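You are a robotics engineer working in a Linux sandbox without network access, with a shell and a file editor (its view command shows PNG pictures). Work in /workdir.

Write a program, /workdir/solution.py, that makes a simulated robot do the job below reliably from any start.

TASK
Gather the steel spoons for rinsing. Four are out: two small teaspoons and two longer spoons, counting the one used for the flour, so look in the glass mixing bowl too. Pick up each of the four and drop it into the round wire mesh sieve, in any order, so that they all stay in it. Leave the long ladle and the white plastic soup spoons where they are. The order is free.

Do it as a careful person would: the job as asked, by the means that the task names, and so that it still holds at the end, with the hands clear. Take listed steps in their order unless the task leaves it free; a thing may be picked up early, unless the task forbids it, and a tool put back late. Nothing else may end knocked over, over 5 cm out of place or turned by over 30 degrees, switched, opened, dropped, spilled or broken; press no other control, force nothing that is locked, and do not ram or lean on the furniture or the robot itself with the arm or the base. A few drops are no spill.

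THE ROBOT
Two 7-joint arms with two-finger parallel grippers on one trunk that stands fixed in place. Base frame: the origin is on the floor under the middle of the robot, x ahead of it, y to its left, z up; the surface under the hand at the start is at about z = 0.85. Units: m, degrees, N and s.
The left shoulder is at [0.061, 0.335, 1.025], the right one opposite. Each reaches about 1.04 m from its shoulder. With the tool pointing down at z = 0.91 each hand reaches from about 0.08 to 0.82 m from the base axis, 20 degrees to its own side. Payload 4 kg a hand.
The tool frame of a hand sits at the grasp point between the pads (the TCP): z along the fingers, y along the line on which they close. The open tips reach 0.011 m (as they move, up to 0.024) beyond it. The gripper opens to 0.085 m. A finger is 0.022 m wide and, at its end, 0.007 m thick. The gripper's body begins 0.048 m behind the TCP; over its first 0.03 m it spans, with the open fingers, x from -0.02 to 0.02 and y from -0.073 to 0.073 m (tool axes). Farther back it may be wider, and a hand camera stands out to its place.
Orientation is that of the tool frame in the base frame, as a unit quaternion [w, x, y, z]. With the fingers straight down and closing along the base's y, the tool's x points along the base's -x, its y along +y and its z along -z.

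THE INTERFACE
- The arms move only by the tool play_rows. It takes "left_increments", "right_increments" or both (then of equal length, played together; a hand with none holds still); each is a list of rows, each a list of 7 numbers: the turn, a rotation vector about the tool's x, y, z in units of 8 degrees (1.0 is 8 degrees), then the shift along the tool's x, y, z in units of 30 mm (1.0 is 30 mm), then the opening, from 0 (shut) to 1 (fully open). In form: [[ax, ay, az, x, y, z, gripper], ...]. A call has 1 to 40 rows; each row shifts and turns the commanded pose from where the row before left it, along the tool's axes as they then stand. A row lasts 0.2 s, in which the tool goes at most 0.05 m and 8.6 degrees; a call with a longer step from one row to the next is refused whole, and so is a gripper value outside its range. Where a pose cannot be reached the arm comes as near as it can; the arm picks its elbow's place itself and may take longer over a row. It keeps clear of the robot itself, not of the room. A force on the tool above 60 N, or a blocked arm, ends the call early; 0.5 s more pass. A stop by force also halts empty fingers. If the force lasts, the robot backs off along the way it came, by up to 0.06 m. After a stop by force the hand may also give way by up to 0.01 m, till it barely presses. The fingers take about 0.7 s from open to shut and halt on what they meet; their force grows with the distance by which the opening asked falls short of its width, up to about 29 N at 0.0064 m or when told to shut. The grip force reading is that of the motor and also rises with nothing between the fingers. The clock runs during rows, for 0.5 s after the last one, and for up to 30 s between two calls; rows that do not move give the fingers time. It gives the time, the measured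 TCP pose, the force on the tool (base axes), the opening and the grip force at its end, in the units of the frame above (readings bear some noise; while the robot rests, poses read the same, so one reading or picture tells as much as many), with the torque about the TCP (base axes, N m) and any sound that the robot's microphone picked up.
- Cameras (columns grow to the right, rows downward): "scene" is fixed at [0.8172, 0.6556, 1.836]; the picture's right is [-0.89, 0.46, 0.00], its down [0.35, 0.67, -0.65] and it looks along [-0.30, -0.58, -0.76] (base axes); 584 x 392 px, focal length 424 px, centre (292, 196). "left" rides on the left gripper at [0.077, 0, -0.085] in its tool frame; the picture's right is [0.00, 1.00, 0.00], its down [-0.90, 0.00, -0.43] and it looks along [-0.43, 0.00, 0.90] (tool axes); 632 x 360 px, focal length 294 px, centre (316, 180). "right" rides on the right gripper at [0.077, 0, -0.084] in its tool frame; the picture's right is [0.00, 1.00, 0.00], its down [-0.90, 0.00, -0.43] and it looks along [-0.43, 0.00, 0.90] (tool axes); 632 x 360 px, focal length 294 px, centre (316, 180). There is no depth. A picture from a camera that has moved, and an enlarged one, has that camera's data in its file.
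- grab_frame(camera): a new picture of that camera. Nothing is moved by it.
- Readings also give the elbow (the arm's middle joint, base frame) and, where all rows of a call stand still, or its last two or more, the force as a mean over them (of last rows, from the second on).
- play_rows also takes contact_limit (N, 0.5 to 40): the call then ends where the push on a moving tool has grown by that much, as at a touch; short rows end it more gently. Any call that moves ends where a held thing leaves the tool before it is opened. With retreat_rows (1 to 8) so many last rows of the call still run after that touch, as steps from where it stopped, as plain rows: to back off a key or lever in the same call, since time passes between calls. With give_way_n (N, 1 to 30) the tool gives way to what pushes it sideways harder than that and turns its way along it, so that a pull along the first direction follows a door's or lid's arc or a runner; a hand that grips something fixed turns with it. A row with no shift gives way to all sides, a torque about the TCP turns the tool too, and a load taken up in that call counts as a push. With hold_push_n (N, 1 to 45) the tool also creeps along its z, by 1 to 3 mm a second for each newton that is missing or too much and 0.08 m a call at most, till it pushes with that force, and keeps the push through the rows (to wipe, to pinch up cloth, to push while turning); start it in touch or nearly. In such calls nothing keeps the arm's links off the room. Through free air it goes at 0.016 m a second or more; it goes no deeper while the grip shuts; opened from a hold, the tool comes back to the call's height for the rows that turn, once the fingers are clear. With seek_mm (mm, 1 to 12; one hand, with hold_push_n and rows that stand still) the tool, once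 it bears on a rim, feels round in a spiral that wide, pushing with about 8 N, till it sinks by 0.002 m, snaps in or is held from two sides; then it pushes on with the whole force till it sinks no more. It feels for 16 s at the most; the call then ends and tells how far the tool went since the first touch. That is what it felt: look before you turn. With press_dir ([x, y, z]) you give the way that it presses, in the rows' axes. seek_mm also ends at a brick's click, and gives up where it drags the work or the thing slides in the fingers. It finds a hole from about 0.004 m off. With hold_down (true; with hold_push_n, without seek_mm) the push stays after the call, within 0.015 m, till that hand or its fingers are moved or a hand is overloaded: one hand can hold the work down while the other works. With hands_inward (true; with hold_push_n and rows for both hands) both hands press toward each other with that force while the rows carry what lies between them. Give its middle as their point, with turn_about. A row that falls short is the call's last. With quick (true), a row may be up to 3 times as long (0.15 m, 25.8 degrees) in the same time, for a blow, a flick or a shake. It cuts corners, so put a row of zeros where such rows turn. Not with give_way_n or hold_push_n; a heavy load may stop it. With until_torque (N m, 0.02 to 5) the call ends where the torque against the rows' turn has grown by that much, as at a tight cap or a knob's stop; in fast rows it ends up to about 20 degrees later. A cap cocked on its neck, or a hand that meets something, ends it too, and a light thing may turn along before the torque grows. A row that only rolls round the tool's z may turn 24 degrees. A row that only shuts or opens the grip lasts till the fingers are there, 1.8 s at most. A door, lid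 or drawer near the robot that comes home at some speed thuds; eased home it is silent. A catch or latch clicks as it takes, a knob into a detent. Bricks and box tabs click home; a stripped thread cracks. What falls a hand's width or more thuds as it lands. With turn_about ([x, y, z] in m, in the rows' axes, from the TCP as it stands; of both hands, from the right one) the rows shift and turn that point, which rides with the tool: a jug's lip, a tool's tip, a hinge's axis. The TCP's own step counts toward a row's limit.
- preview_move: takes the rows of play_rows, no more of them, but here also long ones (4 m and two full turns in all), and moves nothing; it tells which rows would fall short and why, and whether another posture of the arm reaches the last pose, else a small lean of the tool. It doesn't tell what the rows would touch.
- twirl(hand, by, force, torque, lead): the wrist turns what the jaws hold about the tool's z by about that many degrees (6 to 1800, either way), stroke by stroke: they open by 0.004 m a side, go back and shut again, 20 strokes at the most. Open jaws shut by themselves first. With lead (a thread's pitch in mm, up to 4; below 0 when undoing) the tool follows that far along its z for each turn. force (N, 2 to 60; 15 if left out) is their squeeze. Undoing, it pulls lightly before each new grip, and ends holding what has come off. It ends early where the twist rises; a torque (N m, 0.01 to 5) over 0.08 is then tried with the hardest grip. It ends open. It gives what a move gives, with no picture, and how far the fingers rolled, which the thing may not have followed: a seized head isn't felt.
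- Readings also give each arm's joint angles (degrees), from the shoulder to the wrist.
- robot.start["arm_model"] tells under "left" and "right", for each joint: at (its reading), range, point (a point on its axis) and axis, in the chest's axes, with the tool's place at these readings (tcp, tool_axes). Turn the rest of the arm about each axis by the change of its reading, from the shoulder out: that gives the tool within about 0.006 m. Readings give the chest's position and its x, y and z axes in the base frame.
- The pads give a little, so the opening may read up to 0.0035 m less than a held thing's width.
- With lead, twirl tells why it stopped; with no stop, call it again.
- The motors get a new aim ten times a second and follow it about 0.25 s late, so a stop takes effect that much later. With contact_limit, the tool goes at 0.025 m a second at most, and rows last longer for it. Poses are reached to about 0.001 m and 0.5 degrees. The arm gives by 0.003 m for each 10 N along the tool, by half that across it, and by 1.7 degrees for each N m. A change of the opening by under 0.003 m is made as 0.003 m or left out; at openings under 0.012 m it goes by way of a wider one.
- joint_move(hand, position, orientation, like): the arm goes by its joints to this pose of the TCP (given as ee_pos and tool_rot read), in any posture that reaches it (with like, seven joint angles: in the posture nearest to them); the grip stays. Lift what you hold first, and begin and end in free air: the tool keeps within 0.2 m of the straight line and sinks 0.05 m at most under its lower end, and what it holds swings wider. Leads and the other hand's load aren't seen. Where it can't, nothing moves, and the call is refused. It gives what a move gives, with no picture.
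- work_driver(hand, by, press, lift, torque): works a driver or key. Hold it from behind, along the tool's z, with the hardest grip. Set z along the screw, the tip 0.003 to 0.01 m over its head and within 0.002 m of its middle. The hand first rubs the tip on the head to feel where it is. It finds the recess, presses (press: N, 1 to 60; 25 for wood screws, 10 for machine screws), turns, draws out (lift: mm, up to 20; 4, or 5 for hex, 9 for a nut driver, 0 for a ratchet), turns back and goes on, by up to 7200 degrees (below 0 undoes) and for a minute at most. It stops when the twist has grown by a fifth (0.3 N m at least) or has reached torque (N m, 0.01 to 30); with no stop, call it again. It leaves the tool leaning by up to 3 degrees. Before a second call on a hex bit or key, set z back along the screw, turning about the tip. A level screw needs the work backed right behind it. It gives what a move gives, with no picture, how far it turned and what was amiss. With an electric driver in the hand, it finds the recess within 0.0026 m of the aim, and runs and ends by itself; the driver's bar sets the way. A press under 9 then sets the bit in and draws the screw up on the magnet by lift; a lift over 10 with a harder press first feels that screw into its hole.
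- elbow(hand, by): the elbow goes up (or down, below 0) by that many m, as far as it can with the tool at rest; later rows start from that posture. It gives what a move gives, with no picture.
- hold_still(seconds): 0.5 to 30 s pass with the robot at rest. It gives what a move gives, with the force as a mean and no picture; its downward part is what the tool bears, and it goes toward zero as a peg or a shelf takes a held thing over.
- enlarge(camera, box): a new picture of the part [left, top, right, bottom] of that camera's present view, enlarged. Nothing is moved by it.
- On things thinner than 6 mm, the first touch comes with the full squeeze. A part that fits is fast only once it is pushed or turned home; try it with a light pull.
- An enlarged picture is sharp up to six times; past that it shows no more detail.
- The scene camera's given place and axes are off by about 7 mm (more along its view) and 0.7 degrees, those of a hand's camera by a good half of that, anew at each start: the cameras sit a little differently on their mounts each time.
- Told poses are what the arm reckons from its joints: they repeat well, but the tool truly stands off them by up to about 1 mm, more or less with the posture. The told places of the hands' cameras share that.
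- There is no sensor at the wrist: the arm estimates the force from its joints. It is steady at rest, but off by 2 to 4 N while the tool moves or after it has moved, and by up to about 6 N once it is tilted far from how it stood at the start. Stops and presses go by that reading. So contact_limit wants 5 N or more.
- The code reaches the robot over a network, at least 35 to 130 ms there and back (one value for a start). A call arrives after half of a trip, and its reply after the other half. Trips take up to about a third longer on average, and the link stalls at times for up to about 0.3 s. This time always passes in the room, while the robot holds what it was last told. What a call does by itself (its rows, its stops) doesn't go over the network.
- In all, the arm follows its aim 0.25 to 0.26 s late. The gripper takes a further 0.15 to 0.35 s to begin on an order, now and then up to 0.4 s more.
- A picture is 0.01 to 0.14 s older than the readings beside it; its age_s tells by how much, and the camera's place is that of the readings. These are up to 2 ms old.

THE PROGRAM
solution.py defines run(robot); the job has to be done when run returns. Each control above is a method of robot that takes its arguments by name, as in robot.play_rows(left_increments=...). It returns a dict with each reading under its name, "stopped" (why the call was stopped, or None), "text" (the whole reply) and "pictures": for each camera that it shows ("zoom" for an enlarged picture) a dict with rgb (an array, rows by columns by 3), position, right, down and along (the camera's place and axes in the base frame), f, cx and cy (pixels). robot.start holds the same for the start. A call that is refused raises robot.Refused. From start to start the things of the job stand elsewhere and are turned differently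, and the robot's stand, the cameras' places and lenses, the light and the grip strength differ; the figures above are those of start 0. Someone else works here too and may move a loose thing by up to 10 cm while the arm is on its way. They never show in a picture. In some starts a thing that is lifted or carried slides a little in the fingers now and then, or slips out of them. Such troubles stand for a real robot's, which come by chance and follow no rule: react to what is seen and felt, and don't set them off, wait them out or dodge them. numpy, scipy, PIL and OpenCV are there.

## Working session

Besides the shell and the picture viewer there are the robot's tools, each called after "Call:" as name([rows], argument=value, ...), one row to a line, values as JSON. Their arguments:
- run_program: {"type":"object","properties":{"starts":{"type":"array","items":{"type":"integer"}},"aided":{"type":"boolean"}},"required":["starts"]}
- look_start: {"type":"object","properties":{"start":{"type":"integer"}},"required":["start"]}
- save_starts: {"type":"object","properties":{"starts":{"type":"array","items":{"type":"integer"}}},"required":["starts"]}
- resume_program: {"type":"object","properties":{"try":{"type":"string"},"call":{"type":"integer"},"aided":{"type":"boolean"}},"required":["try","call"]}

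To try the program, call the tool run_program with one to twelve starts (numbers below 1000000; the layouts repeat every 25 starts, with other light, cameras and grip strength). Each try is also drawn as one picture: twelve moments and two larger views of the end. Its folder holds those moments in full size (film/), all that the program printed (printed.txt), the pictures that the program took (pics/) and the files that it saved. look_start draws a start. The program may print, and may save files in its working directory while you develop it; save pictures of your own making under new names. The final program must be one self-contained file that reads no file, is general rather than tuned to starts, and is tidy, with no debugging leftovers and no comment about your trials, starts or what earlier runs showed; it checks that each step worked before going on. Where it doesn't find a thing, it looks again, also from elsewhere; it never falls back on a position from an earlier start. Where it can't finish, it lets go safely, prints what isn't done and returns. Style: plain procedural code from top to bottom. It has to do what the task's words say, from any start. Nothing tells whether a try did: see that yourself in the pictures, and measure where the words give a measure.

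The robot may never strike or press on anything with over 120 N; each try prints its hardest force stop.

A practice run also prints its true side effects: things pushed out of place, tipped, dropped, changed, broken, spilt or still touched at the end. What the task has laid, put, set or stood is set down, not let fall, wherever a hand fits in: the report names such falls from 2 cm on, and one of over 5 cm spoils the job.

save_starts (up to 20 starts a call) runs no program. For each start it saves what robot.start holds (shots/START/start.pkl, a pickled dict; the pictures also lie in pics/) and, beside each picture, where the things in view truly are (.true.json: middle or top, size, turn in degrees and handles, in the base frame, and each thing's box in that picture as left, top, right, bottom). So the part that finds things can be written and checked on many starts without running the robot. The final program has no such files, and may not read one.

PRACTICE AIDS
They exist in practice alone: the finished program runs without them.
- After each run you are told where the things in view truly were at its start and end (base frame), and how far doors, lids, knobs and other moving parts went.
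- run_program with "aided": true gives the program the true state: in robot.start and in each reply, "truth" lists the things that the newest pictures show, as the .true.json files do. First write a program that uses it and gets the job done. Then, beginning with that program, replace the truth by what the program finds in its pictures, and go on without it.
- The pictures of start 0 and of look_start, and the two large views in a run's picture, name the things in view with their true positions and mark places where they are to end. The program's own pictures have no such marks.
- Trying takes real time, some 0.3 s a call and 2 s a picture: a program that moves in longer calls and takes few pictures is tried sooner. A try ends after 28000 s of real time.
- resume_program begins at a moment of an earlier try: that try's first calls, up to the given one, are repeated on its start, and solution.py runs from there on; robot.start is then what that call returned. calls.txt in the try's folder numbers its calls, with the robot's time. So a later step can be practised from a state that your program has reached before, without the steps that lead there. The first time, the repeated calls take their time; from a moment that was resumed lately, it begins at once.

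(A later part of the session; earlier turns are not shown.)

```bash
cd /workdir; grep -nE "spot_standing|set_fingers 0.000|held thing|= pick_up|= refit <flour|look [0-9]+ .*ste" runs/026_start158/trace.txt | sed -E 's/(tea|spo|sie)\[[^]]*\]\S* ?//g; s/; the commanded pose.*one//' | awk -F: '$1>235' | cut -c1-170 | head -42; grep -h -m3 -iE "grip|grasp" runs/026_start158/printed.txt | head
```

```text
239:    look 40 ste[0.768, -0.217, 0.905]-152/20
243:    look 41 ste[0.768, -0.217, 0.905]-152/20
247:    look 42 ste[0.768, -0.217, 0.905]-152/20
257:    look 43 ste[0.768, -0.217, 0.905]-152/20
260:    look 44 ste[0.768, -0.217, 0.905]-152/20
262:  = spot_standing <flour spoonS [0.7107 -0.2429 0.9514 204.0 39.8] 0.94>
268:    look 45 ste[0.768, -0.217, 0.905]-152/20
269:  = refit <flour spoonS [0.7114 -0.2432 0.9512 205.4 40.0] 0.97>
271:    look 46 ste[0.768, -0.217, 0.905]-152/20
272:  = refit <flour spoonS [0.7119 -0.2435 0.9502 205.2 39.6] 0.97>
274:    r set_fingers 0.000  w 0.0167 t 422.3  
275:  = pick_up [0.0000 0.0000 -0.0140 180.0 56.6]
279:    r move [0.7029 -0.2478 1.0177] 25 w 0.0 t 423.6  FAIL at [0.7025 -0.2479 1.0175] stopped in row 2 (right hand): the held thing left the tool [2, 37, -5, 62, -3, 6
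286:    look 47 ste[0.768, -0.207, 0.903]-159/16
289:    look 48 ste[0.768, -0.207, 0.903]-159/16
291:  = spot_standing <flour spoonS [0.7066 -0.2283 0.9470 199.1 37.6] 0.88>
297:    look 49 ste[0.768, -0.207, 0.903]-159/16
298:  = refit <flour spoonS [0.7069 -0.2285 0.9457 198.1 37.1] 0.93>
300:    look 50 ste[0.768, -0.207, 0.903]-159/16
301:  = refit <flour spoonS [0.7074 -0.2285 0.9449 201.1 36.1] 0.95>
303:    r set_fingers 0.000  w 0.0173 t 440.1  
304:  = pick_up [0.0000 0.0000 -0.0140 180.0 53.1]
308:    r move [0.6982 -0.2321 1.0124] 21 w 0.0 t 441.6  FAIL at [0.6979 -0.2320 1.0126] stopped in row 2 (right hand): the held thing left the tool [4, 36, -6, 64, 0, 63
315:    look 51 ste[0.766, -0.206, 0.903]-162/17
318:    look 52 ste[0.766, -0.206, 0.903]-162/17
320:  = spot_standing <flour spoonS [0.7029 -0.2225 0.9481 195.8 37.7] 0.88>
327:    look 53 ste[0.766, -0.206, 0.903]-162/17
328:  = refit <flour spoonS [0.7036 -0.2225 0.9460 195.0 36.0] 0.92>
330:    look 54 ste[0.766, -0.206, 0.903]-162/17
331:  = refit <flour spoonS [0.7048 -0.2233 0.9458 195.2 35.6] 0.95>
333:    r set_fingers 0.000  w 0.0167 t 460.1  
334:  = pick_up [0.0000 0.0000 -0.0140 180.0 52.6]
339:    look 55 ste[0.753, -0.205, 0.91]-162/19
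342:    r move [0.6952 -0.2259 1.1281] 15 w 0.0 t 462.9  FAIL at [0.6951 -0.2254 1.0237] stopped in row 1 (right hand): the held thing left the tool [8, 35, -1, 65, -2, 6
386:    look 66 ste[0.768, -0.199, 0.903]-165/14
389:    look 67 ste[0.768, -0.199, 0.903]-165/14
391:  = spot_standing <flour spoonS [0.7030 -0.2127 0.9448 194.3 36.3] 0.87>
397:    look 68 ste[0.768, -0.199, 0.903]-165/14
398:  = refit <flour spoonS [0.7037 -0.2133 0.9421 193.9 35.7] 0.93>
400:    look 69 ste[0.768, -0.199, 0.903]-165/14
401:  = refit <flour spoonS [0.7037 -0.2136 0.9423 195.1 36.4] 0.94>
403:    r set_fingers 0.000  w 0.0173 t 546.3  
```

```bash
cd /workdir; wc -l dev/sol.py; sed -n 1,380p dev/sol.py
```

```text
1064 dev/sol.py
"""Gather the four steel spoons into the wire sieve.

The spoons and the sieve are found by fitting their outlines to the pictures of the hand
cameras. A pose is [x, y, z, yaw, pitch] (m, degrees); the x axis of a thing runs along its
handle and rises by the pitch.
"""
import itertools

import cv2
import numpy as np
from scipy.spatial.transform import Rotation

UP = np.array([0.0, 0.0, 1.0])
FLIP = np.diag([1.0, -1.0, -1.0])
COUNTER = 0.85
SPOON_COUNT = 4

SIDE = {"left": 1, "right": -1}
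SHOULDER = {hand: np.array([0.061, 0.335 * side, 1.025]) for hand, side in SIDE.items()}
UPPER_ARM, FOREARM, HAND_LENGTH = 0.4208, 0.3143, 0.31
CAMERA_MOUNT = np.array([0.0767, 0.0, -0.0845])
FINGER_TIP = 0.024
TRAVEL_HEIGHT = COUNTER + 0.23
CARRY_HEIGHT = COUNTER + 0.155
WELL_INSIDE = 0.42
SLIDE_LENGTHS = (0.03, 0.05, 0.07)

# The nearly shut gripper in tool axes: (z, half x, half y), and two boxes on it as (middle, half size).
HULL = np.array([(-0.13, 0.045, 0.045), (-0.09, 0.035, 0.066), (-0.069, 0.02, 0.068), (-0.05, 0.02, 0.06),
                 (-0.024, 0.02, 0.04), (-0.012, 0.012, 0.029), (FINGER_TIP, 0.011, 0.022)])
FITTINGS = [((0.08, 0, -0.1), (0.025, 0.022, 0.027)), ((-0.05, 0, -0.103), (0.017, 0.035, 0.025))]

# Half outlines in mm, as (length from the bowl's tip, half width, height when lying).
PLAIN_SPOON = np.array([
    (0, 0, 9), (1.2, 4.5, 9), (4, 8, 9), (10, 11.8, 9.5), (17, 14.2, 9), (25, 14.5, 9), (34, 13.3, 9),
    (39, 10.5, 10), (45, 3.4, 11), (50, 2.8, 12.5), (59, 2.7, 13), (70, 3.4, 11), (84, 4, 8),
    (98, 4.5, 5), (112, 4.8, 2.5), (126, 5, 1.5), (134, 5, 2), (138.5, 3.3, 2), (140, 0, 2)])
FLOUR_SPOON = np.array([
    (0, 0, 25), (1.7, 5.7, 24.4), (7, 12.4, 22.4), (15, 18.3, 19.3), (25, 22.4, 15.6), (35.5, 23.4, 12),
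    (46, 21.6, 8.2), (55.5, 16.5, 5), (63, 9.8, 3.2), (69.5, 5, 2.7), (76, 3.5, 2.8), (90, 3.4, 4.8), (107, 4.3, 7),
    (131, 6.5, 8.5), (161, 8.6, 6.7), (181, 9, 4.2), (188, 8, 2.8), (193, 4.3, 1.7), (195, 0, 1.5)])
# The same when they lie upside down.
PLAIN_OVER = np.c_[PLAIN_SPOON[:, :2], (2, 2, 2, 2, 3, 4, 4, 3, 3, 2, 2, 4, 8, 12, 15, 17, 17, 17, 17)]
FLOUR_OVER = np.c_[FLOUR_SPOON[:, :2], (2, 2, 3, 6, 8, 11, 13, 15, 16, 16, 15, 11, 7, 3, 2, 2, 2, 3, 3)]

# The sieve, from the middle of its rim: wires in mm, the rest in m and degrees.
SIEVE_HANDLE = np.array([(92, 18, 0), (120, 9.5, 0), (226, 12, 0), (233, 9, 0), (237, 0, 0)])
SIEVE_HOOK = np.array([(-109, 0, 0), (-109, 8, 0), (-104, 13.5, 0), (-92, 15, 0)])
RIM_RADIUS, RIM_HEIGHT = 0.0905, COUNTER + 0.08
RIM_PITCHES = (-6.5, -20.0)  # standing on its bottom, or tipped onto its handle
STANDING_HEIGHT, STANDING_PITCH = COUNTER + 0.1, 39.0

# Places from which the counter is surveyed, as (hand, x, y, tilt).
SURVEY = [("right", 0.60, -0.15, 35), ("right", 0.50, -0.05, 15), ("right", 0.40, -0.28, 20),
          ("left", 0.42, 0.45, 20), ("left", 0.55, 0.25, 25), ("left", 0.38, 0.15, 15)]
ROUND_SIEVE = [("left", 125), ("left", 45), ("right", -35), ("right", -125)]
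SURVEY_SHIFTS = [(0, 0), (0.03, -0.07), (-0.04, 0.07), (0.06, 0.04), (-0.02, -0.12), (0.02, 0.12)]


# ---------------------------------------------------------------- geometry

def wrap(degrees):
    return (degrees + 180) % 360 - 180


def heading(degrees):
    a = np.radians(degrees)
    return np.stack([np.cos(a), np.sin(a), 0 * a], -1)


def azimuth(vector):
    return np.degrees(np.arctan2(vector[1], vector[0]))


def turn(vector):
    return Rotation.from_rotvec(vector, degrees=True).as_matrix()


def apart(a, b):
    """Distance over the counter."""
    return np.linalg.norm(np.asarray(a)[..., :2] - np.asarray(b)[..., :2], axis=-1)


def placed(points, poses):
    """Points of a thing at one pose or at many."""
    poses = np.asarray(poses, float)
    ahead, pitch = heading(poses[..., 3]), np.radians(poses[..., 4:5])
    axes = np.stack([ahead * np.cos(pitch) + UP * np.sin(pitch), heading(poses[..., 3] + 90),
                     UP * np.cos(pitch) - ahead * np.sin(pitch)], -2)
    return points @ axes + poses[..., None, :3]


def counter_grid(step, height):
    x, y = np.meshgrid(np.arange(0.1, 1.0, step), np.arange(-0.65, 0.75, step), indexing="ij")
    return np.stack([x, y, np.full_like(x, height)], -1)


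def traced(half, count):
    """Evenly spaced points (m) on both sides of a half outline, and their outward normals."""
    run = np.r_[0, np.cumsum(np.linalg.norm(np.diff(half, axis=0), axis=1))]
    line = np.stack([np.interp(np.linspace(0, run[-1], count + 1), run, c) for c in half.T], 1) / 1000
    points, normals = (line[1:] + line[:-1]) / 2, np.cross(UP, np.diff(line, axis=0))
    normals /= np.linalg.norm(normals, axis=1, keepdims=True)
    return np.r_[points, points * [1, -1, 1]], np.r_[normals, normals * [1, -1, 1]]


def spoon_model(name, half, grip, standing=False):
    """A spoon's outline about the place where it is gripped.

    Its parts are the bowl, the shaft and the end of the handle. Of a spoon that stands in the
    mixing bowl only the piece beyond the rim shows clearly: its two sides and its end.
    """
    height = np.interp(grip, half[:, 0], half[:, 2])
    half = half - [grip, 0, height]
    edge, out = whole = traced(half, 90 if standing else 40)
    along = (edge[:, 0] * 1000 + grip) / np.ptp(half[:, 0])
    if standing:
        edge, out, along = (values[along > 0.74] for values in (edge, out, along))
    parts = [edge[:, 1] > 0, edge[:, 1] < 0] if standing else [along < 0.32, along > 0.36]
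    return dict(name=name, standing=standing, height=height / 1000, spine=half * [1, 0, 1] / 1000,
                whole=whole, edge=edge, out=out, parts=parts + [along > 0.975])


LYING = [spoon_model("teaspoon", PLAIN_SPOON, 78), spoon_model("long spoon", PLAIN_SPOON * 1.35, 104),
         spoon_model("flour spoon", FLOUR_SPOON, 115)]
OVERTURNED = [spoon_model("teaspoon", PLAIN_OVER, 88), spoon_model("long spoon", PLAIN_OVER * 1.35, 115),
              spoon_model("flour spoon", FLOUR_OVER, 98)]
STANDING = spoon_model("flour spoon", FLOUR_SPOON, 172, standing=True)
RING = heading(np.arange(0, 360, 6.0))
WIRES, WIRE_SIDES = (np.concatenate(pair) for pair in zip(traced(SIEVE_HANDLE, 16), traced(SIEVE_HOOK, 4)))
SIEVE_BODY = np.concatenate([WIRES] + [RING * RIM_RADIUS * np.sqrt(1 - (depth / 0.082) ** 2) - depth * UP
                                       for depth in (0, 0.015, 0.03, 0.045, 0.06)])


# ---------------------------------------------------------------- pictures

def project(view, points):
    seen = (points - view["position"]) @ view["axes"]
    return seen[..., :2] / np.maximum(seen[..., 2:], 0.01) * view["f"] + view["centre"]


def sample(view, layer, points):
    """The layer's values where the points appear; NaN where they are out of sight."""
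    pixels = project(view, points).astype(np.float32).reshape(-1, 2)
    padded = np.concatenate([pixels, np.zeros((-len(pixels) % 1024, 2), np.float32)])
    values = cv2.remap(view[layer], padded.reshape(-1, 1024, 2), None, cv2.INTER_LINEAR, borderValue=np.nan)
    return values.ravel()[:len(pixels)].reshape(points.shape[:-1])


def contrast(view, bright, dark, layer="light"):
    return np.tanh((sample(view, layer, bright) - sample(view, "light", dark)) / 0.5)


def pixel_size(view, pose):
    return np.linalg.norm(pose[:3] - view["position"]) / view["f"]


def search(score, guess, spread, first=1200, rounds=9):
    """Maximise a score by a shrinking random search round the guess or guesses."""
    rng = np.random.default_rng(0)
    pool = np.atleast_2d(np.array(guess, float))
    for i in range(rounds):
        count, reach = (first, 1.0) if i == 0 else (250, 0.4 * 0.62 ** (i - 1))
        steps = rng.uniform(-1, 1, (count, len(spread))) * spread * reach
        trial = np.concatenate([pool, pool[rng.integers(len(pool), size=count)] + steps])
        pool = trial[np.argsort(-score(trial))[:max(4, 24 - 3 * i)]]
    return pool[0]


def plain_view(picture, position):
    return dict(position=position, f=picture["f"], centre=np.array([picture["cx"], picture["cy"]]) - 0.5,
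                axes=np.stack([picture["right"], picture["down"], picture["along"]], 1),
                light=np.log(np.asarray(picture["rgb"], np.float32).mean(2) + 20))


def camera_mount(picture, tcp, rot):
    """Where the camera truly sits on the hand, from the bright edges of the open finger pads."""
    view = plain_view(picture, tcp + rot @ CAMERA_MOUNT)
    (y0, y1), (z0, z1), e = (0.0442, 0.0495), (-0.0264, 0.0083), 0.0005
    long_edges = [((y + d, z), (y - d, z)) for z in np.linspace(z0 + 0.002, z1 - 0.002, 14)
                  for y, d in ((y0, e), (y1, -e))]
    short_edges = [((y, z + d), (y, z - d)) for y in np.linspace(y0 + 0.001, y1 - 0.001, 5)
                   for z, d in ((z0, e), (z1, -2 * e))]
    pairs = np.array([[(0.011, side * y, z) for y, z in pair] for pair in long_edges + short_edges
                      for side in (1, -1)])
    signed = np.arange(len(pairs)) < 2 * len(long_edges)

    def score(shifts):
        points = (pairs - shifts[:, None, None]) @ rot.T + tcp
        marks = np.nan_to_num(contrast(view, points[:, :, 0], points[:, :, 1]))
        return np.where(signed, marks, abs(marks)).mean(1)

    return CAMERA_MOUNT + search(score, np.zeros(3), [0.009, 0.009, 0.015], first=4000)


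def make_view(picture, tcp, rot, mount, width):
    """A picture as layers of brightness, grain and yellowness, with the gripper blanked out."""
    view = plain_view(picture, tcp + rot @ mount)
    rgb, light = np.asarray(picture["rgb"], np.float32), view["light"]
    gripper = np.zeros(light.shape, np.uint8)
    w, tip = width / 2, FINGER_TIP - 0.012 * (width / 0.085) ** 2.5
    finger = [(w, tip), (w + 0.009, tip), (w + 0.014, tip - 0.04), (w, tip - 0.04)]
    links = [(w + 0.002, tip - 0.04), (w + 0.02, tip - 0.037), (0.072, -0.04), (0.072, -0.06), (0.6 * w, -0.06)]
    for side, (depth, part) in itertools.product((1, -1), ((0.012, finger), (0.017, links))):
        corners = np.array([(x, side * y, z) for x in (-depth, depth) for y, z in part]) @ rot.T + tcp
        cv2.fillConvexPoly(gripper, cv2.convexHull(project(view, corners).round().astype(np.int32)), 1)
    yellow = np.log((rgb[..., :2].min(2) + 20) / (rgb[..., 2] + 20))
    layers = dict(light=light, peak=cv2.dilate(light, np.ones((3, 3))),
                  grain=cv2.medianBlur(cv2.blur(abs(light - cv2.GaussianBlur(light, (0, 0), 1.5)), (3, 3)), 5),
                  yellow=yellow - np.median(yellow[light > np.median(light)]))
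    for name, layer in layers.items():
        view[name] = np.where(gripper, np.nan, layer).astype(np.float32)
    return view


# ---------------------------------------------------------------- finding spoons

def spoon_edges(view, model, poses, near):
    """For each outline point, how much brighter it is inside than outside."""
    pixel, edge, out = pixel_size(view, near), model["edge"], model["out"]
    inside = np.fmax(*[sample(view, "light", placed(edge - out * depth, poses))
                       for depth in (0.5 * pixel, 0.5 * pixel + 0.0009)])
    outside = sample(view, "light", placed(edge + out * (0.0006 + 1.2 * pixel), poses))
    return np.nan_to_num(np.tanh((inside - outside) / 0.5))


def loose_edges(view, model, poses):
    """The same with some millimetres of slack, on every third point."""
    edge, out = model["edge"], model["out"]
    kept = (np.arange(len(edge)) % 3 == 0) | model["parts"][-1]
    inside = edge - out * np.clip(abs(edge[:, 1:2]), 0.003, 0.004)
    marks = np.nan_to_num(contrast(view, placed(inside[kept], poses), placed((edge + 0.006 * out)[kept], poses),
                                   "peak"))
    return likeness(marks, [part[kept] for part in model["parts"]])


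def likeness(marks, parts):
    """High only where all parts of the outline match."""
    first, second, end = (marks[..., part].mean(-1) for part in parts)
    return 0.45 * marks.mean(-1) + 0.4 * np.minimum(first, second) + 0.15 * end


def fit_spoon(views, model, guess, spread, **effort):
    """The spoon near the guess that fits the views best, with a mark of up to 1."""
    near = np.atleast_2d(guess)[0]

    def score(poses):
        return np.mean([likeness(spoon_edges(view, model, poses, near), model["parts"]) for view in views], 0)

    pose = search(score, guess, spread, **effort)
    return dict(model=model, pose=pose, mark=score(pose), views=views)


def runs_on(view, spoon, unseen=0.0):
    """How clearly the bright streak goes on past an end of the spoon, as the ladle's handle would.

    Where the stretch past the handle is out of sight, the value of unseen counts.
    """
    model, pose = spoon["model"], spoon["pose"]
    past = np.outer(np.linspace(0.008, 0.035, 8), [1, 0, 0])
    line = np.array([model["spine"][0] - past, model["spine"][-1] + past])
    middle, sides = (np.fmax.reduce([sample(view, layer, placed(line + [0, y, 0], pose)) for y in offsets])
                     for layer, offsets in (("peak", (-0.003, 0, 0.003)), ("light", (-0.016, 0.016))))
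    marks = np.tanh((middle - sides) / 0.5)
    return np.where(np.isnan(marks), [[0.0], [unseen]], marks).mean(1).max()


def distinct(spoons):
    """Keep the best of all the sightings that lie on the same streak."""
    kept = []
    for spoon in sorted(spoons, key=lambda s: -s["mark"]):
        if all(apart(spoon["pose"], placed(other["model"]["whole"][0], other["pose"])).min() > 0.012 for other in kept):
            kept.append(spoon)
    return kept


def either_way_up(view, spoon, overturned):
    """Refine a sighting. It is taken to lie upside down only if that fits clearly better."""
    model, pose, spread = spoon["model"], spoon["pose"], [0.01, 0.01, 0, 5, 0]
    origin = pose[:3] + (model["spine"][0, 0] - overturned["spine"][0, 0]) * heading(pose[3])
    upright = fit_spoon([view], model, pose, spread)
    over = fit_spoon([view], overturned, [*origin[:2], COUNTER + overturned["height"], pose[3], 0], spread)
    return over if over["mark"] > upright["mark"] + 0.04 else upright


def spot_lying(view):
    """Try every kind of spoon, in every direction, on each thin bright streak of the counter."""
    cells = counter_grid(0.002, COUNTER + 0.011)
    light = sample(view, "peak", cells)
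    thin = cv2.morphologyEx(np.nan_to_num(light, nan=9), cv2.MORPH_TOPHAT,
                            cv2.getStructuringElement(cv2.MORPH_ELLIPSE, (13, 13)))
    thin = cv2.GaussianBlur(thin * np.isfinite(light), (0, 0), 1.2)
    crest = (thin > 0.3) & (thin > cv2.dilate(thin, np.ones((3, 3))) - 0.06)
    seeds = cells[crest & (np.indices(thin.shape).sum(0) % 2 == 0)]
    if not len(seeds):
        return []
    found = []
    for model, overturned in zip(LYING, OVERTURNED):
        poses = np.array([[x, y, COUNTER + model["height"], yaw, 0] for x, y, _ in seeds for yaw in range(0, 360, 6)])
        marks = np.concatenate([loose_edges(view, model, poses[i:i + 5000]) for i in range(0, len(poses), 5000)])
        for _ in range(8):
            if marks.max() < 0.35:
                break
            guess = poses[marks.argmax()]
            marks[apart(poses, guess) < 0.025] = 0
            spoon = fit_spoon([view], model, guess, [0.006, 0.006, 0, 5, 0], first=400, rounds=5)
            if spoon["mark"] > 0.45:
                spoon = either_way_up(view, spoon, overturned)
                spoon["mark"] -= 0.5 * max(0.0, runs_on(view, spoon, unseen=0.85) - 0.5)
                found.append(spoon)
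    return found


def find_mixing_bowl(views):
    """The middle of the pale yellow batter; None if there is none."""
    cells, covers = counter_grid(0.004, COUNTER + 0.02), []
    for view in views:
        yellow, light = sample(view, "yellow", cells), sample(view, "light", cells)
        batter = (yellow > 0.1) & (yellow < 0.6) & (light > 4.5)
        covers.append(cv2.GaussianBlur(batter.astype(np.float32), (0, 0), 7))
    cover = np.max(covers, 0)
    return cells.reshape(-1, 3)[cover.argmax()] if cover.max() > 0.55 else None


def spot_standing(views, bowl):
    """The best match for a handle that rises out of the mixing bowl in any direction."""
    poses = np.array([[*(bowl + reach * heading(way))[:2], STANDING_HEIGHT, way + skew, STANDING_PITCH]
                      for way in np.arange(0, 360, 1.5) for reach in np.arange(0.085, 0.135, 0.004)
                      for skew in range(-30, 31, 10)])
    marks, found = sum(loose_edges(view, STANDING, poses) for view in views), []
    for _ in range(3):
        guess = poses[marks.argmax()]
        marks[apart(poses, guess) < 0.02] = -np.inf
        found.append(fit_spoon(views, STANDING, guess, [0.008, 0.008, 0.01, 8, 4]))
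    return max(found, key=lambda spoon: spoon["mark"])


def things_near(views, spoon, sieve):
    """Points above the counter round a spoon that look bright from every side, but for the spoon and the sieve.

    Gives the low ones and the high ones, which are less sure: flat things, too, seem tall this way.
    """
    model, pose, span = spoon["model"], spoon["pose"], np.arange(-0.2, 0.201, 0.005)
    points = np.stack(np.meshgrid(span, span, np.arange(0.009, 0.1, 0.007)), -1).reshape(-1, 3) + [*pose[:2], COUNTER]
    light = np.array([sample(view, "peak", points) - np.nanpercentile(view["light"], 35) for view in views])
    points = points[~(light < 0.5).any(0) & (np.isfinite(light).sum(0) >= 3) & (apart(points, sieve) > 0.11)]
    known = np.concatenate([placed(model["whole"][0], pose), placed(model["spine"], pose), placed(WIRES, sieve)])
    points = points[apart(points[:, None], known).min(1) > 0.013]
    return points[points[:, 2] < COUNTER + 0.04], points[points[:, 2] >= COUNTER + 0.04]


def from_hand(job, hand, view):
    """The view in the tool's upright axes."""
    return dict(view, position=FLIP @ job["mount"][hand], axes=FLIP @ measured(job, hand)[1].T @ view["axes"])


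def flour_load(view, model, held):
    """The share of the held spoon's bowl that is covered with flour."""
    rim = model["whole"][0][model["whole"][0][:, 0] < model["spine"][0, 0] + 0.045]
    yellow = sample(view, "yellow", placed(np.concatenate([rim * [1, k, 1] for k in (0.15, 0.45, 0.75)]), held))
    return (yellow > 0.08).sum() / max(1, np.isfinite(yellow).sum())


def fit_in_hand(view, model, held, gap):
    """The held spoon's pose in the tool's upright axes: as it was, unless the view shows it has slid.

    A narrow gap between the fingers means that it has rolled onto its side, where it hardly shows.
    """
    if gap < 0.0045:
        return held
    edge, out = model["whole"]
    free = placed(edge, held)[:, 0] > 0.014
    edge, out = edge[free], out[free]

    def score(poses):
        rim, inside, outside = (placed(edge + offset * out, poses) for offset in (-0.0002, -0.0008, 0.0007))
        bright = np.fmax(contrast(view, rim, outside), contrast(view, inside, outside))
        batter = np.tanh((sample(view, "yellow", outside) - sample(view, "yellow", inside)) / 0.15)
        marks = np.maximum(bright, batter)
        return np.nansum(marks, -1) / np.maximum(np.isfinite(marks).sum(-1), 0.7 * len(edge))
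```

```bash
cd /workdir; sed -n 380,760p dev/sol.py
```

```text
        return np.nansum(marks, -1) / np.maximum(np.isfinite(marks).sum(-1), 0.7 * len(edge))

    same = search(score, held, [0.002, 0.0015, 0.002, 2, 2], first=600, rounds=6)
    slid = search(score, same, [0.01, 0.001, 0.006, 2, 40], first=4000)
    return slid if score(slid) > max(0.35, 1.45 * score(same)) else held


# ---------------------------------------------------------------- finding the sieve

def sieve_edges(view, poses, near, slack=0.0):
    """Marks along the rim's outer edge and along the wires; NaN where out of sight."""
    gap = max(0.001, 1.2 * pixel_size(view, near)) + slack
    layer = "peak" if slack else "light"
    inside, outside, beyond = (placed(RING * (RIM_RADIUS + offset), poses) for offset in (-gap, gap, gap + 0.004))
    rim = contrast(view, inside, outside, layer)
    if not slack:
        rim = np.minimum(rim, -contrast(view, beyond, inside, "peak"))
    wires = [contrast(view, placed(WIRES, poses), placed(WIRES + side * (gap + 0.002) * WIRE_SIDES, poses), layer)
             for side in (1, -1)]
    return rim, np.minimum(*wires)


def fit_sieve(views, guess, spread, slack=0.0, first=1200):
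    near = np.atleast_2d(guess)[0]
    return search(lambda poses: sum(np.nan_to_num(marks).mean(-1) for view in views
                                    for marks in sieve_edges(view, poses, near, slack)), guess, spread, first, 7)


def sieve_match(views, poses):
    """How well what can be seen of the rim and of the wires matches, given a pose for each view."""
    rim, wires = map(np.concatenate, zip(*[sieve_edges(view, pose, pose) for view, pose in zip(views, poses)]))
    return np.nansum(rim) / max(12, np.isfinite(rim).sum()), np.nansum(wires) / max(10, np.isfinite(wires).sum())


def find_sieve(views):
    """A bright ring round a grainy inside, with a wire handle; None if there is none."""
    cells = counter_grid(0.008, RIM_HEIGHT).reshape(-1, 1, 3)
    ring, marks, seen = RING[::3], 0, 0
    for view in views:
        rim = contrast(view, cells + 0.078 * ring, cells + 0.104 * ring, "peak")
        mesh = np.minimum(sample(view, "grain", cells + 0.06 * ring) / 0.04, 1)
        marks = marks + np.nan_to_num(rim).mean(1) + np.nan_to_num(mesh - 0.5).mean(1)
        seen = seen + np.isfinite(rim).mean(1)
    marks = marks / np.maximum(seen, 1)
    for _ in range(5):
        middle = cells[marks.argmax(), 0]
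        marks[apart(cells[:, 0], middle) < 0.05] = -np.inf
        fits = []
        for pitch in RIM_PITCHES:
            guesses = [[*middle, yaw, pitch] for yaw in range(0, 360, 10)]
            rough = fit_sieve(views, guesses, [0.025, 0.025, 0, 5, 0], slack=0.004, first=5000)
            fits.append(fit_sieve(views, rough, [0.008, 0.008, 0.004, 4, 5]))
        pose = max(fits, key=lambda fit: sum(sieve_match(views, [fit] * len(views))))
        rim, wires = sieve_match(views, [fit_sieve([view], pose, [0.006, 0.006, 0, 2, 0], first=500) for view in views])
        if rim > 0.2 and wires > 0.25 and rim + wires > 0.65:
            return pose
    return None


# ---------------------------------------------------------------- moving

def measured(job, hand):
    w, x, y, z = job["reading"][hand + "_tool_rot"]
    return np.array(job["reading"][hand + "_ee_pos"]), Rotation.from_quat([x, y, z, w]).as_matrix()


def finger_gap(job, hand):
    return job["reading"][hand + "_gripper_width"]


def holding(job, hand):
    return job["opening"][hand] == 0 and finger_gap(job, hand) > 0.001


def tool(yaw, tilt=0, roll=0):
    """Fingers down with the camera toward yaw; a tilt points them toward the camera's side."""
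    return turn(yaw * UP) @ turn([0, -tilt, 0]) @ turn([roll, 0, 0]) @ FLIP


def yaw_and_lean(rot):
    axis = np.cross(-UP, rot[:, 2])
    lean = axis / max(np.linalg.norm(axis), 1e-9) * np.degrees(np.arccos(np.clip(-rot[2, 2], -1, 1)))
    return azimuth((turn(-lean) @ rot)[:, 0]), lean


def wrist(hand, position, rot):
    """The wrist's place as seen from the shoulder."""
    return position - HAND_LENGTH * rot[:, 2] - SHOULDER[hand]


def posture(hand, position, rot):
    """Joint angles near those that reach the pose with the elbow straight up."""
    arm = wrist(hand, position, rot)
    span, way = np.linalg.norm(arm), azimuth(arm)
    shoulder, elbow = np.degrees(np.arccos(np.clip(
        [(UPPER_ARM ** 2 + span ** 2 - FOREARM ** 2) / (2 * UPPER_ARM * span),
         (span ** 2 - UPPER_ARM ** 2 - FOREARM ** 2) / (2 * UPPER_ARM * FOREARM)], -1, 1)))
    lift = np.degrees(np.arccos(arm[2] / span)) - shoulder
    bend = 180 - lift - elbow - np.degrees(np.arcsin(rot[:, 2] @ heading(way)))
    twist = np.clip(-SIDE[hand] * wrap(yaw_and_lean(rot)[0] - way), -174, 174)
    return [float(angle) for angle in (-SIDE[hand] * way, lift, 0, elbow, 0, bend, twist)]


def within_reach(hand, position, rot):
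    """Lean the tool just so far that the wrist is not too near the shoulder, too far from it or too much bent."""
    axis = np.cross(rot[:, 2], position - SHOULDER[hand])
    for _ in range(120):
        span = np.linalg.norm(wrist(hand, position, rot))
        if 0.262 <= span <= 0.712 and posture(hand, position, rot)[5] < 113:
            break
        rot = turn(axis / np.linalg.norm(axis) * (0.5 if span > 0.262 else -0.5)) @ rot
    return rot


def rows_to(job, hand, position, rot):
    """A straight way to the pose, turning in the sense that keeps the last joint in its range."""
    start, start_rot = job["aim"][hand]
    (yaw, lean), (end_yaw, end_lean) = yaw_and_lean(start_rot), yaw_and_lean(rot)
    swing = wrap(azimuth(wrist(hand, position, rot)) - azimuth(wrist(hand, start, start_rot)))
    spin = wrap(end_yaw - yaw)
    if abs(spin) > 20 and abs(job["reading"][hand + "_joint angles"][6] - SIDE[hand] * (spin - swing)) > 190:
        spin -= 360 * np.sign(spin)
    count = int(max(1, np.ceil(np.linalg.norm(position - start) / 0.04),
                    np.ceil((abs(spin) + np.linalg.norm(end_lean - lean)) / 8)))
    rows, now = [], start_rot
    for share in np.arange(1, count + 1) / count:
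        then = turn(lean + (end_lean - lean) * share) @ tool(yaw + spin * share)
        twist = Rotation.from_matrix(now.T @ then).as_rotvec(degrees=True) / 8
        shift = now.T @ (position - start) / count / 0.03
        rows.append([*twist.tolist(), *shift.tolist(), job["opening"][hand]])
        now = then
    return rows


def arrived(job, hand, position, rot):
    here, here_rot = measured(job, hand)
    there = (not job["reading"]["stopped"] and np.linalg.norm(here - position) < 0.005
             and Rotation.from_matrix(here_rot.T @ rot).magnitude() < np.radians(2.5))
    job["aim"][hand] = (position, rot) if there else (here, here_rot)
    return there


def move(job, hand, position, rot, **limits):
    """Go straight to a pose, if all of the way is in reach. True if the tool got there."""
    rot = within_reach(hand, position, rot)
    rows = rows_to(job, hand, position, rot)
    for first in range(0, len(rows), 40):
        part = {hand + "_increments": rows[first:first + 40]}
        try:
            if "short" in job["robot"].preview_move(**part)["text"]:
                return False if first == 0 else arrived(job, hand, position, rot)
            job["reading"] = job["robot"].play_rows(**part, **limits)
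        except job["robot"].Refused:
            break
        if job["reading"]["stopped"]:
            break
    return arrived(job, hand, position, rot)


def set_fingers(job, hand, opening):
    if opening != job["opening"][hand]:
        job["opening"][hand] = opening
        job["reading"] = job["robot"].play_rows(**{hand + "_increments": [[0, 0, 0, 0, 0, 0, opening]]})


def rise(job, hand, height=TRAVEL_HEIGHT):
    """Go straight up; if that fails, try again while turning the tool upright."""
    for share in (1, 0.5, 0):
        position, rot = job["aim"][hand]
        yaw, lean = yaw_and_lean(rot)
        if position[2] > height - 0.005 or move(job, hand, np.array([*position[:2], height]),
                                                turn(share * lean) @ tool(yaw)):
            return True
    return False


def travel(job, hand, position, rot):
    """Go up and then by the joints to a pose well above the counter. True if the tool got there."""
    if not rise(job, hand):
        return False
    rot = within_reach(hand, position, rot)
    x, y, z, w = Rotation.from_matrix(rot).as_quat().tolist()
    try:
        job["reading"] = job["robot"].joint_move(hand=hand, position=position.tolist(), orientation=[w, x, y, z],
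                                                 like=posture(hand, position, rot))
    except job["robot"].Refused:
        return move(job, hand, position, rot)
    return arrived(job, hand, position, rot)


def park(job, hand):
    place = np.array([0.25, 0.75 * SIDE[hand], 1.15])
    if apart(job["aim"][hand][0], place) > 0.02:
        travel(job, hand, place, tool(60 * SIDE[hand]))


def look(job, hand):
    picture = job["robot"].grab_frame(camera=hand)["pictures"][hand]
    return make_view(picture, *measured(job, hand), job["mount"][hand], finger_gap(job, hand))


def look_from(job, hand, position, rot):
    """Get the other arm out of the way, go to the pose and take a picture."""
    park(job, "left" if hand == "right" else "right")
    travel(job, hand, position, rot)
    if not holding(job, hand) and job["aim"][hand][0][2] > CARRY_HEIGHT:
        set_fingers(job, hand, 1.0)
    return look(job, hand)


def clearance(position, rot, points):
    """How near the gripper at this pose comes to the points."""
    seen = (points - position) @ rot
    x, y, z = seen.T
    gaps = np.max([abs(x) - np.interp(z, HULL[:, 0], HULL[:, 1]), abs(y) - np.interp(z, HULL[:, 0], HULL[:, 2]),
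                   z - FINGER_TIP], 0)
    return np.min([gaps] + [(abs(seen - middle) - half).max(1) for middle, half in FITTINGS], initial=1.0)


def hand_for(place):
    return "left" if place[1] > -0.06 else "right"


# ---------------------------------------------------------------- looking round

def look_under_rim(job, hand, place, skew=0):
    """Take a picture of a place beside the sieve from farther out, so that the rim does not hide it."""
    way, offset = azimuth(place[:3] - SHOULDER[hand]), 0.11 * heading(azimuth(place[:3] - job["sieve"][:3]) + skew)
    rot = tool(way, 18 - np.degrees(np.arctan2(offset @ heading(way), 0.35)))
    return look_from(job, hand, np.array([*(place[:3] + offset - rot @ CAMERA_MOUNT)[:2], TRAVEL_HEIGHT]), rot)


def survey(job, shift):
    """Take pictures of all the counter and from round the sieve. True if it and the mixing bowl are found."""
    views = [look_from(job, hand, np.array([x + shift[0], y + shift[1], COUNTER + 0.35]), tool(0, tilt))
             for hand, x, y, tilt in SURVEY]
    sieve, bowl = find_sieve(views), find_mixing_bowl(views)
    job["bowl"] = job["bowl"] if bowl is None else bowl
    if sieve is None or job["bowl"] is None:
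        return False
    job["sieve"] = sieve
    job["views"] = views + [look_under_rim(job, hand, sieve[:3] + 0.1 * heading(way)) for hand, way in ROUND_SIEVE]
    return True


def part_of_sieve(job, spoon):
    """Whether a sighting is in the sieve, or is only its wire handle."""
    view, pose = spoon["views"][0], spoon["pose"]
    outline, wires = project(view, placed(spoon["model"]["edge"], pose)), project(view, placed(WIRES, job["sieve"]))
    on_wires = apart(outline[:, None], wires).min(1) * pixel_size(view, pose) < 0.009
    return apart(pose, job["sieve"]) < 0.07 or on_wires.mean() > 0.7


def outside_sieve(job, spoons, least):
    """The good sightings, but none on the sieve or past the mixing bowl, where the wall and the stove are."""
    return distinct([s for s in spoons if s["mark"] > least and not part_of_sieve(job, s)
                     and s["pose"][0] < job["bowl"][0] - 0.1 and s["pose"][1] > job["bowl"][1] - 0.3])


def look_over(job, pose, attempt):
    """Look closely at where a spoon was seen; the lying spoon nearest to that place, or None."""
    hand, side = hand_for(pose), (-1) ** (job["sweep"] + attempt)
    if apart(pose, job["sieve"]) < 0.15:
        view = look_under_rim(job, hand, pose, 15 * side)
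    else:
        place = pose[:3] + 0.02 * heading(pose[3]) + 0.04 * side * heading(pose[3] + 90)
        view = look_from(job, hand, np.array([*place[:2], TRAVEL_HEIGHT]), tool(pose[3], 10))
    if apart(pose, job["sieve"]) < 0.22 and follow_sieve(job, view) <= 0.36:
        refind_sieve(job, hand)
    found = [s for s in outside_sieve(job, spot_lying(view), 0.64) if apart(s["pose"], pose) < 0.13]
    return min(found, key=lambda s: apart(s["pose"], pose) - 0.3 * s["mark"], default=None)


def look_in_bowl(job, bowl, attempt):
    """Look at the mixing bowl from two sides; the spoon that stands in it, or None."""
    hand = hand_for(bowl)
    way = azimuth(bowl - SHOULDER[hand])
    views = []
    for side in (1, -1):
        place = bowl - (0.16 + 0.02 * attempt) * heading(way) + 0.08 * side * heading(way + 90)
        views.append(look_from(job, hand, np.array([*place[:2], COUNTER + 0.29]), tool(way, 32)))
    nearer = find_mixing_bowl(views)
    job["bowl"] = bowl if nearer is None else nearer
    spoon = spot_standing(views, job["bowl"])
    return spoon if spoon["mark"] > 0.5 else None


def follow_sieve(job, view):
    """Correct the sieve's pose from a close view. Gives how well the rim matches there."""
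    pose = fit_sieve([view], job["sieve"], [0.008, 0.008, 0, 3, 0])
    mark = sieve_match([view], [pose])[0]
    if mark > 0.36:
        job["sieve"] = pose
    return mark


def refind_sieve(job, hand):
    """Look for the sieve from high above and round the place where it last stood."""
    way, views = azimuth(job["sieve"][:3] - SHOULDER[hand]), []
    for ahead, aside in ((-0.02, 0.1), (-0.02, -0.1), (0.06, 0), (-0.09, 0)):
        place = job["sieve"][:3] + ahead * heading(way) + aside * heading(way + 90)
        views.append(look_from(job, hand, np.array([*place[:2], COUNTER + 0.35]), tool(way, 10)))
        pose = find_sieve(views) if len(views) > 1 else None
        if pose is not None:
            job["sieve"] = pose
            return True
    return False


# ---------------------------------------------------------------- picking up

def handle_point(spoon, shift):
    spine = spoon["model"]["spine"]
    return placed(np.array([[shift, 0, np.interp(shift, spine[:, 0], spine[:, 2])]]), spoon["pose"])[0]


def grip_pose(hand, spoon, shift, tilt, roll):
    """The tool's pose with the finger tips just past the handle, but clear of the counter."""
    model, pose, point = spoon["model"], spoon["pose"], handle_point(spoon, shift)
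    rot = within_reach(hand, point + 0.014 * UP, tool(pose[3] + 180 * model["standing"], tilt, roll))
    lowest = point[2] + 0.01 * rot[2, 2] - 0.011 * abs(rot[2, 0]) - 0.018 * abs(rot[2, 1])
    short = max(0.0, COUNTER + 0.0015 - lowest) / -rot[2, 2]
    return point - (FINGER_TIP - 0.01 + short) * rot[:, 2], rot


def bite(spoon, shift, rot):
    """How far the higher of the finger tips can get down beside the handle."""
    return handle_point(spoon, shift)[2] - COUNTER - 0.018 * abs(rot[2, 1])


def grip_lack(job, hand, spoon, grip):
    """By how much a grip comes too near the sieve or falls short of the least bite that holds at all."""
    position, rot = grip_pose(hand, spoon, *grip)
    return (max(0.0, 0.008 - clearance(position, rot, placed(SIEVE_BODY, job["sieve"])))
            + max(0.0, 0.0045 - bite(spoon, grip[0], rot)))


def choose_grip(job, hand, spoon, attempt):
    """Where along the handle to grip and how to lean: as upright as the things beside it allow."""
    if spoon["model"]["standing"]:
        return 0.0, 17, 0
    low, high = (points[apart(points, spoon["pose"]) < 0.12] for points in (spoon["low"], spoon["high"]))

    def cost(grip):
        shift, tilt, roll = grip
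        position, rot = grip_pose(hand, spoon, *grip)
        near = [400 * max(0.0, 0.006 - clearance(position, rot, points)) for points in (low, high)]
        awkward = abs(shift - (0.0, -0.01, 0.01)[attempt]) / 0.02 + abs(tilt + 2) / 20 + abs(roll) / 6
        return 1000 * grip_lack(job, hand, spoon, grip) + near[0] + min(near[1], 1.5) + awkward

    return min(itertools.product((0.0, -0.01, -0.02, 0.01, 0.02), range(-25, 26, 5), range(-20, 21, 5)), key=cost)


def hand_crowding(job, spoon, position, rot, step):
    """A cost for what is in the gripper's way when it goes from the pose by the step."""
    sieve, low, high = (max(0.0, 0.008 - min(clearance(position + share * step, rot, points) for share in (0, 0.5, 1)))
                        for points in (placed(SIEVE_BODY, job["sieve"]), spoon["low"], spoon["high"]))
    return 1000 * sieve + 700 * low + min(400 * high, 6)


def spoon_crowding(job, spoon, step):
    """A cost for what the spoon would brush if it slid by the step, and for how cramped it would then lie."""
    outline = placed(spoon["model"]["whole"][0][::3], spoon["pose"])[:, None]
    passing = min(apart(outline + share * step, spoon["low"]).min(initial=1.0) for share in (0.25, 0.5, 0.75, 1))
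    away = apart(outline + step, placed(SIEVE_BODY, job["sieve"])).min()
    lacking = [0.014 - passing, 0.015 - away, 0.06 - away, 0.1 - away,
               0.02 - apart(outline + step, spoon["high"]).min(initial=1.0),
               min(0.0, WELL_INSIDE - 0.07 - outline[..., 0].min()) - step[0]]
    return np.clip(lacking, 0, None) @ [1000, 300, 40, 30, 100, 300] + 15 * np.linalg.norm(step)


def sweep_pose(hand, spoon, shift, way, tilt):
    """The tool's pose with the finger tips down behind the spoon, leaning the way that they will sweep it."""
    edge, middle = spoon["model"]["whole"][0], handle_point(spoon, shift)
    near = placed(edge[abs(edge[:, 0] - shift) < 0.02], spoon["pose"])
    behind = ((middle - near) @ heading(way) + (near[:, 2] - COUNTER) * np.tan(np.radians(tilt))).max() + 0.003
    point = np.array([*(middle - behind * heading(way))[:2], COUNTER + 0.0015])
    rot = within_reach(hand, point, tool(way + 180, tilt))
    return point - rot @ [-0.011, 0, FINGER_TIP] + 0.018 * abs(rot[2, 1]) * UP, rot
```

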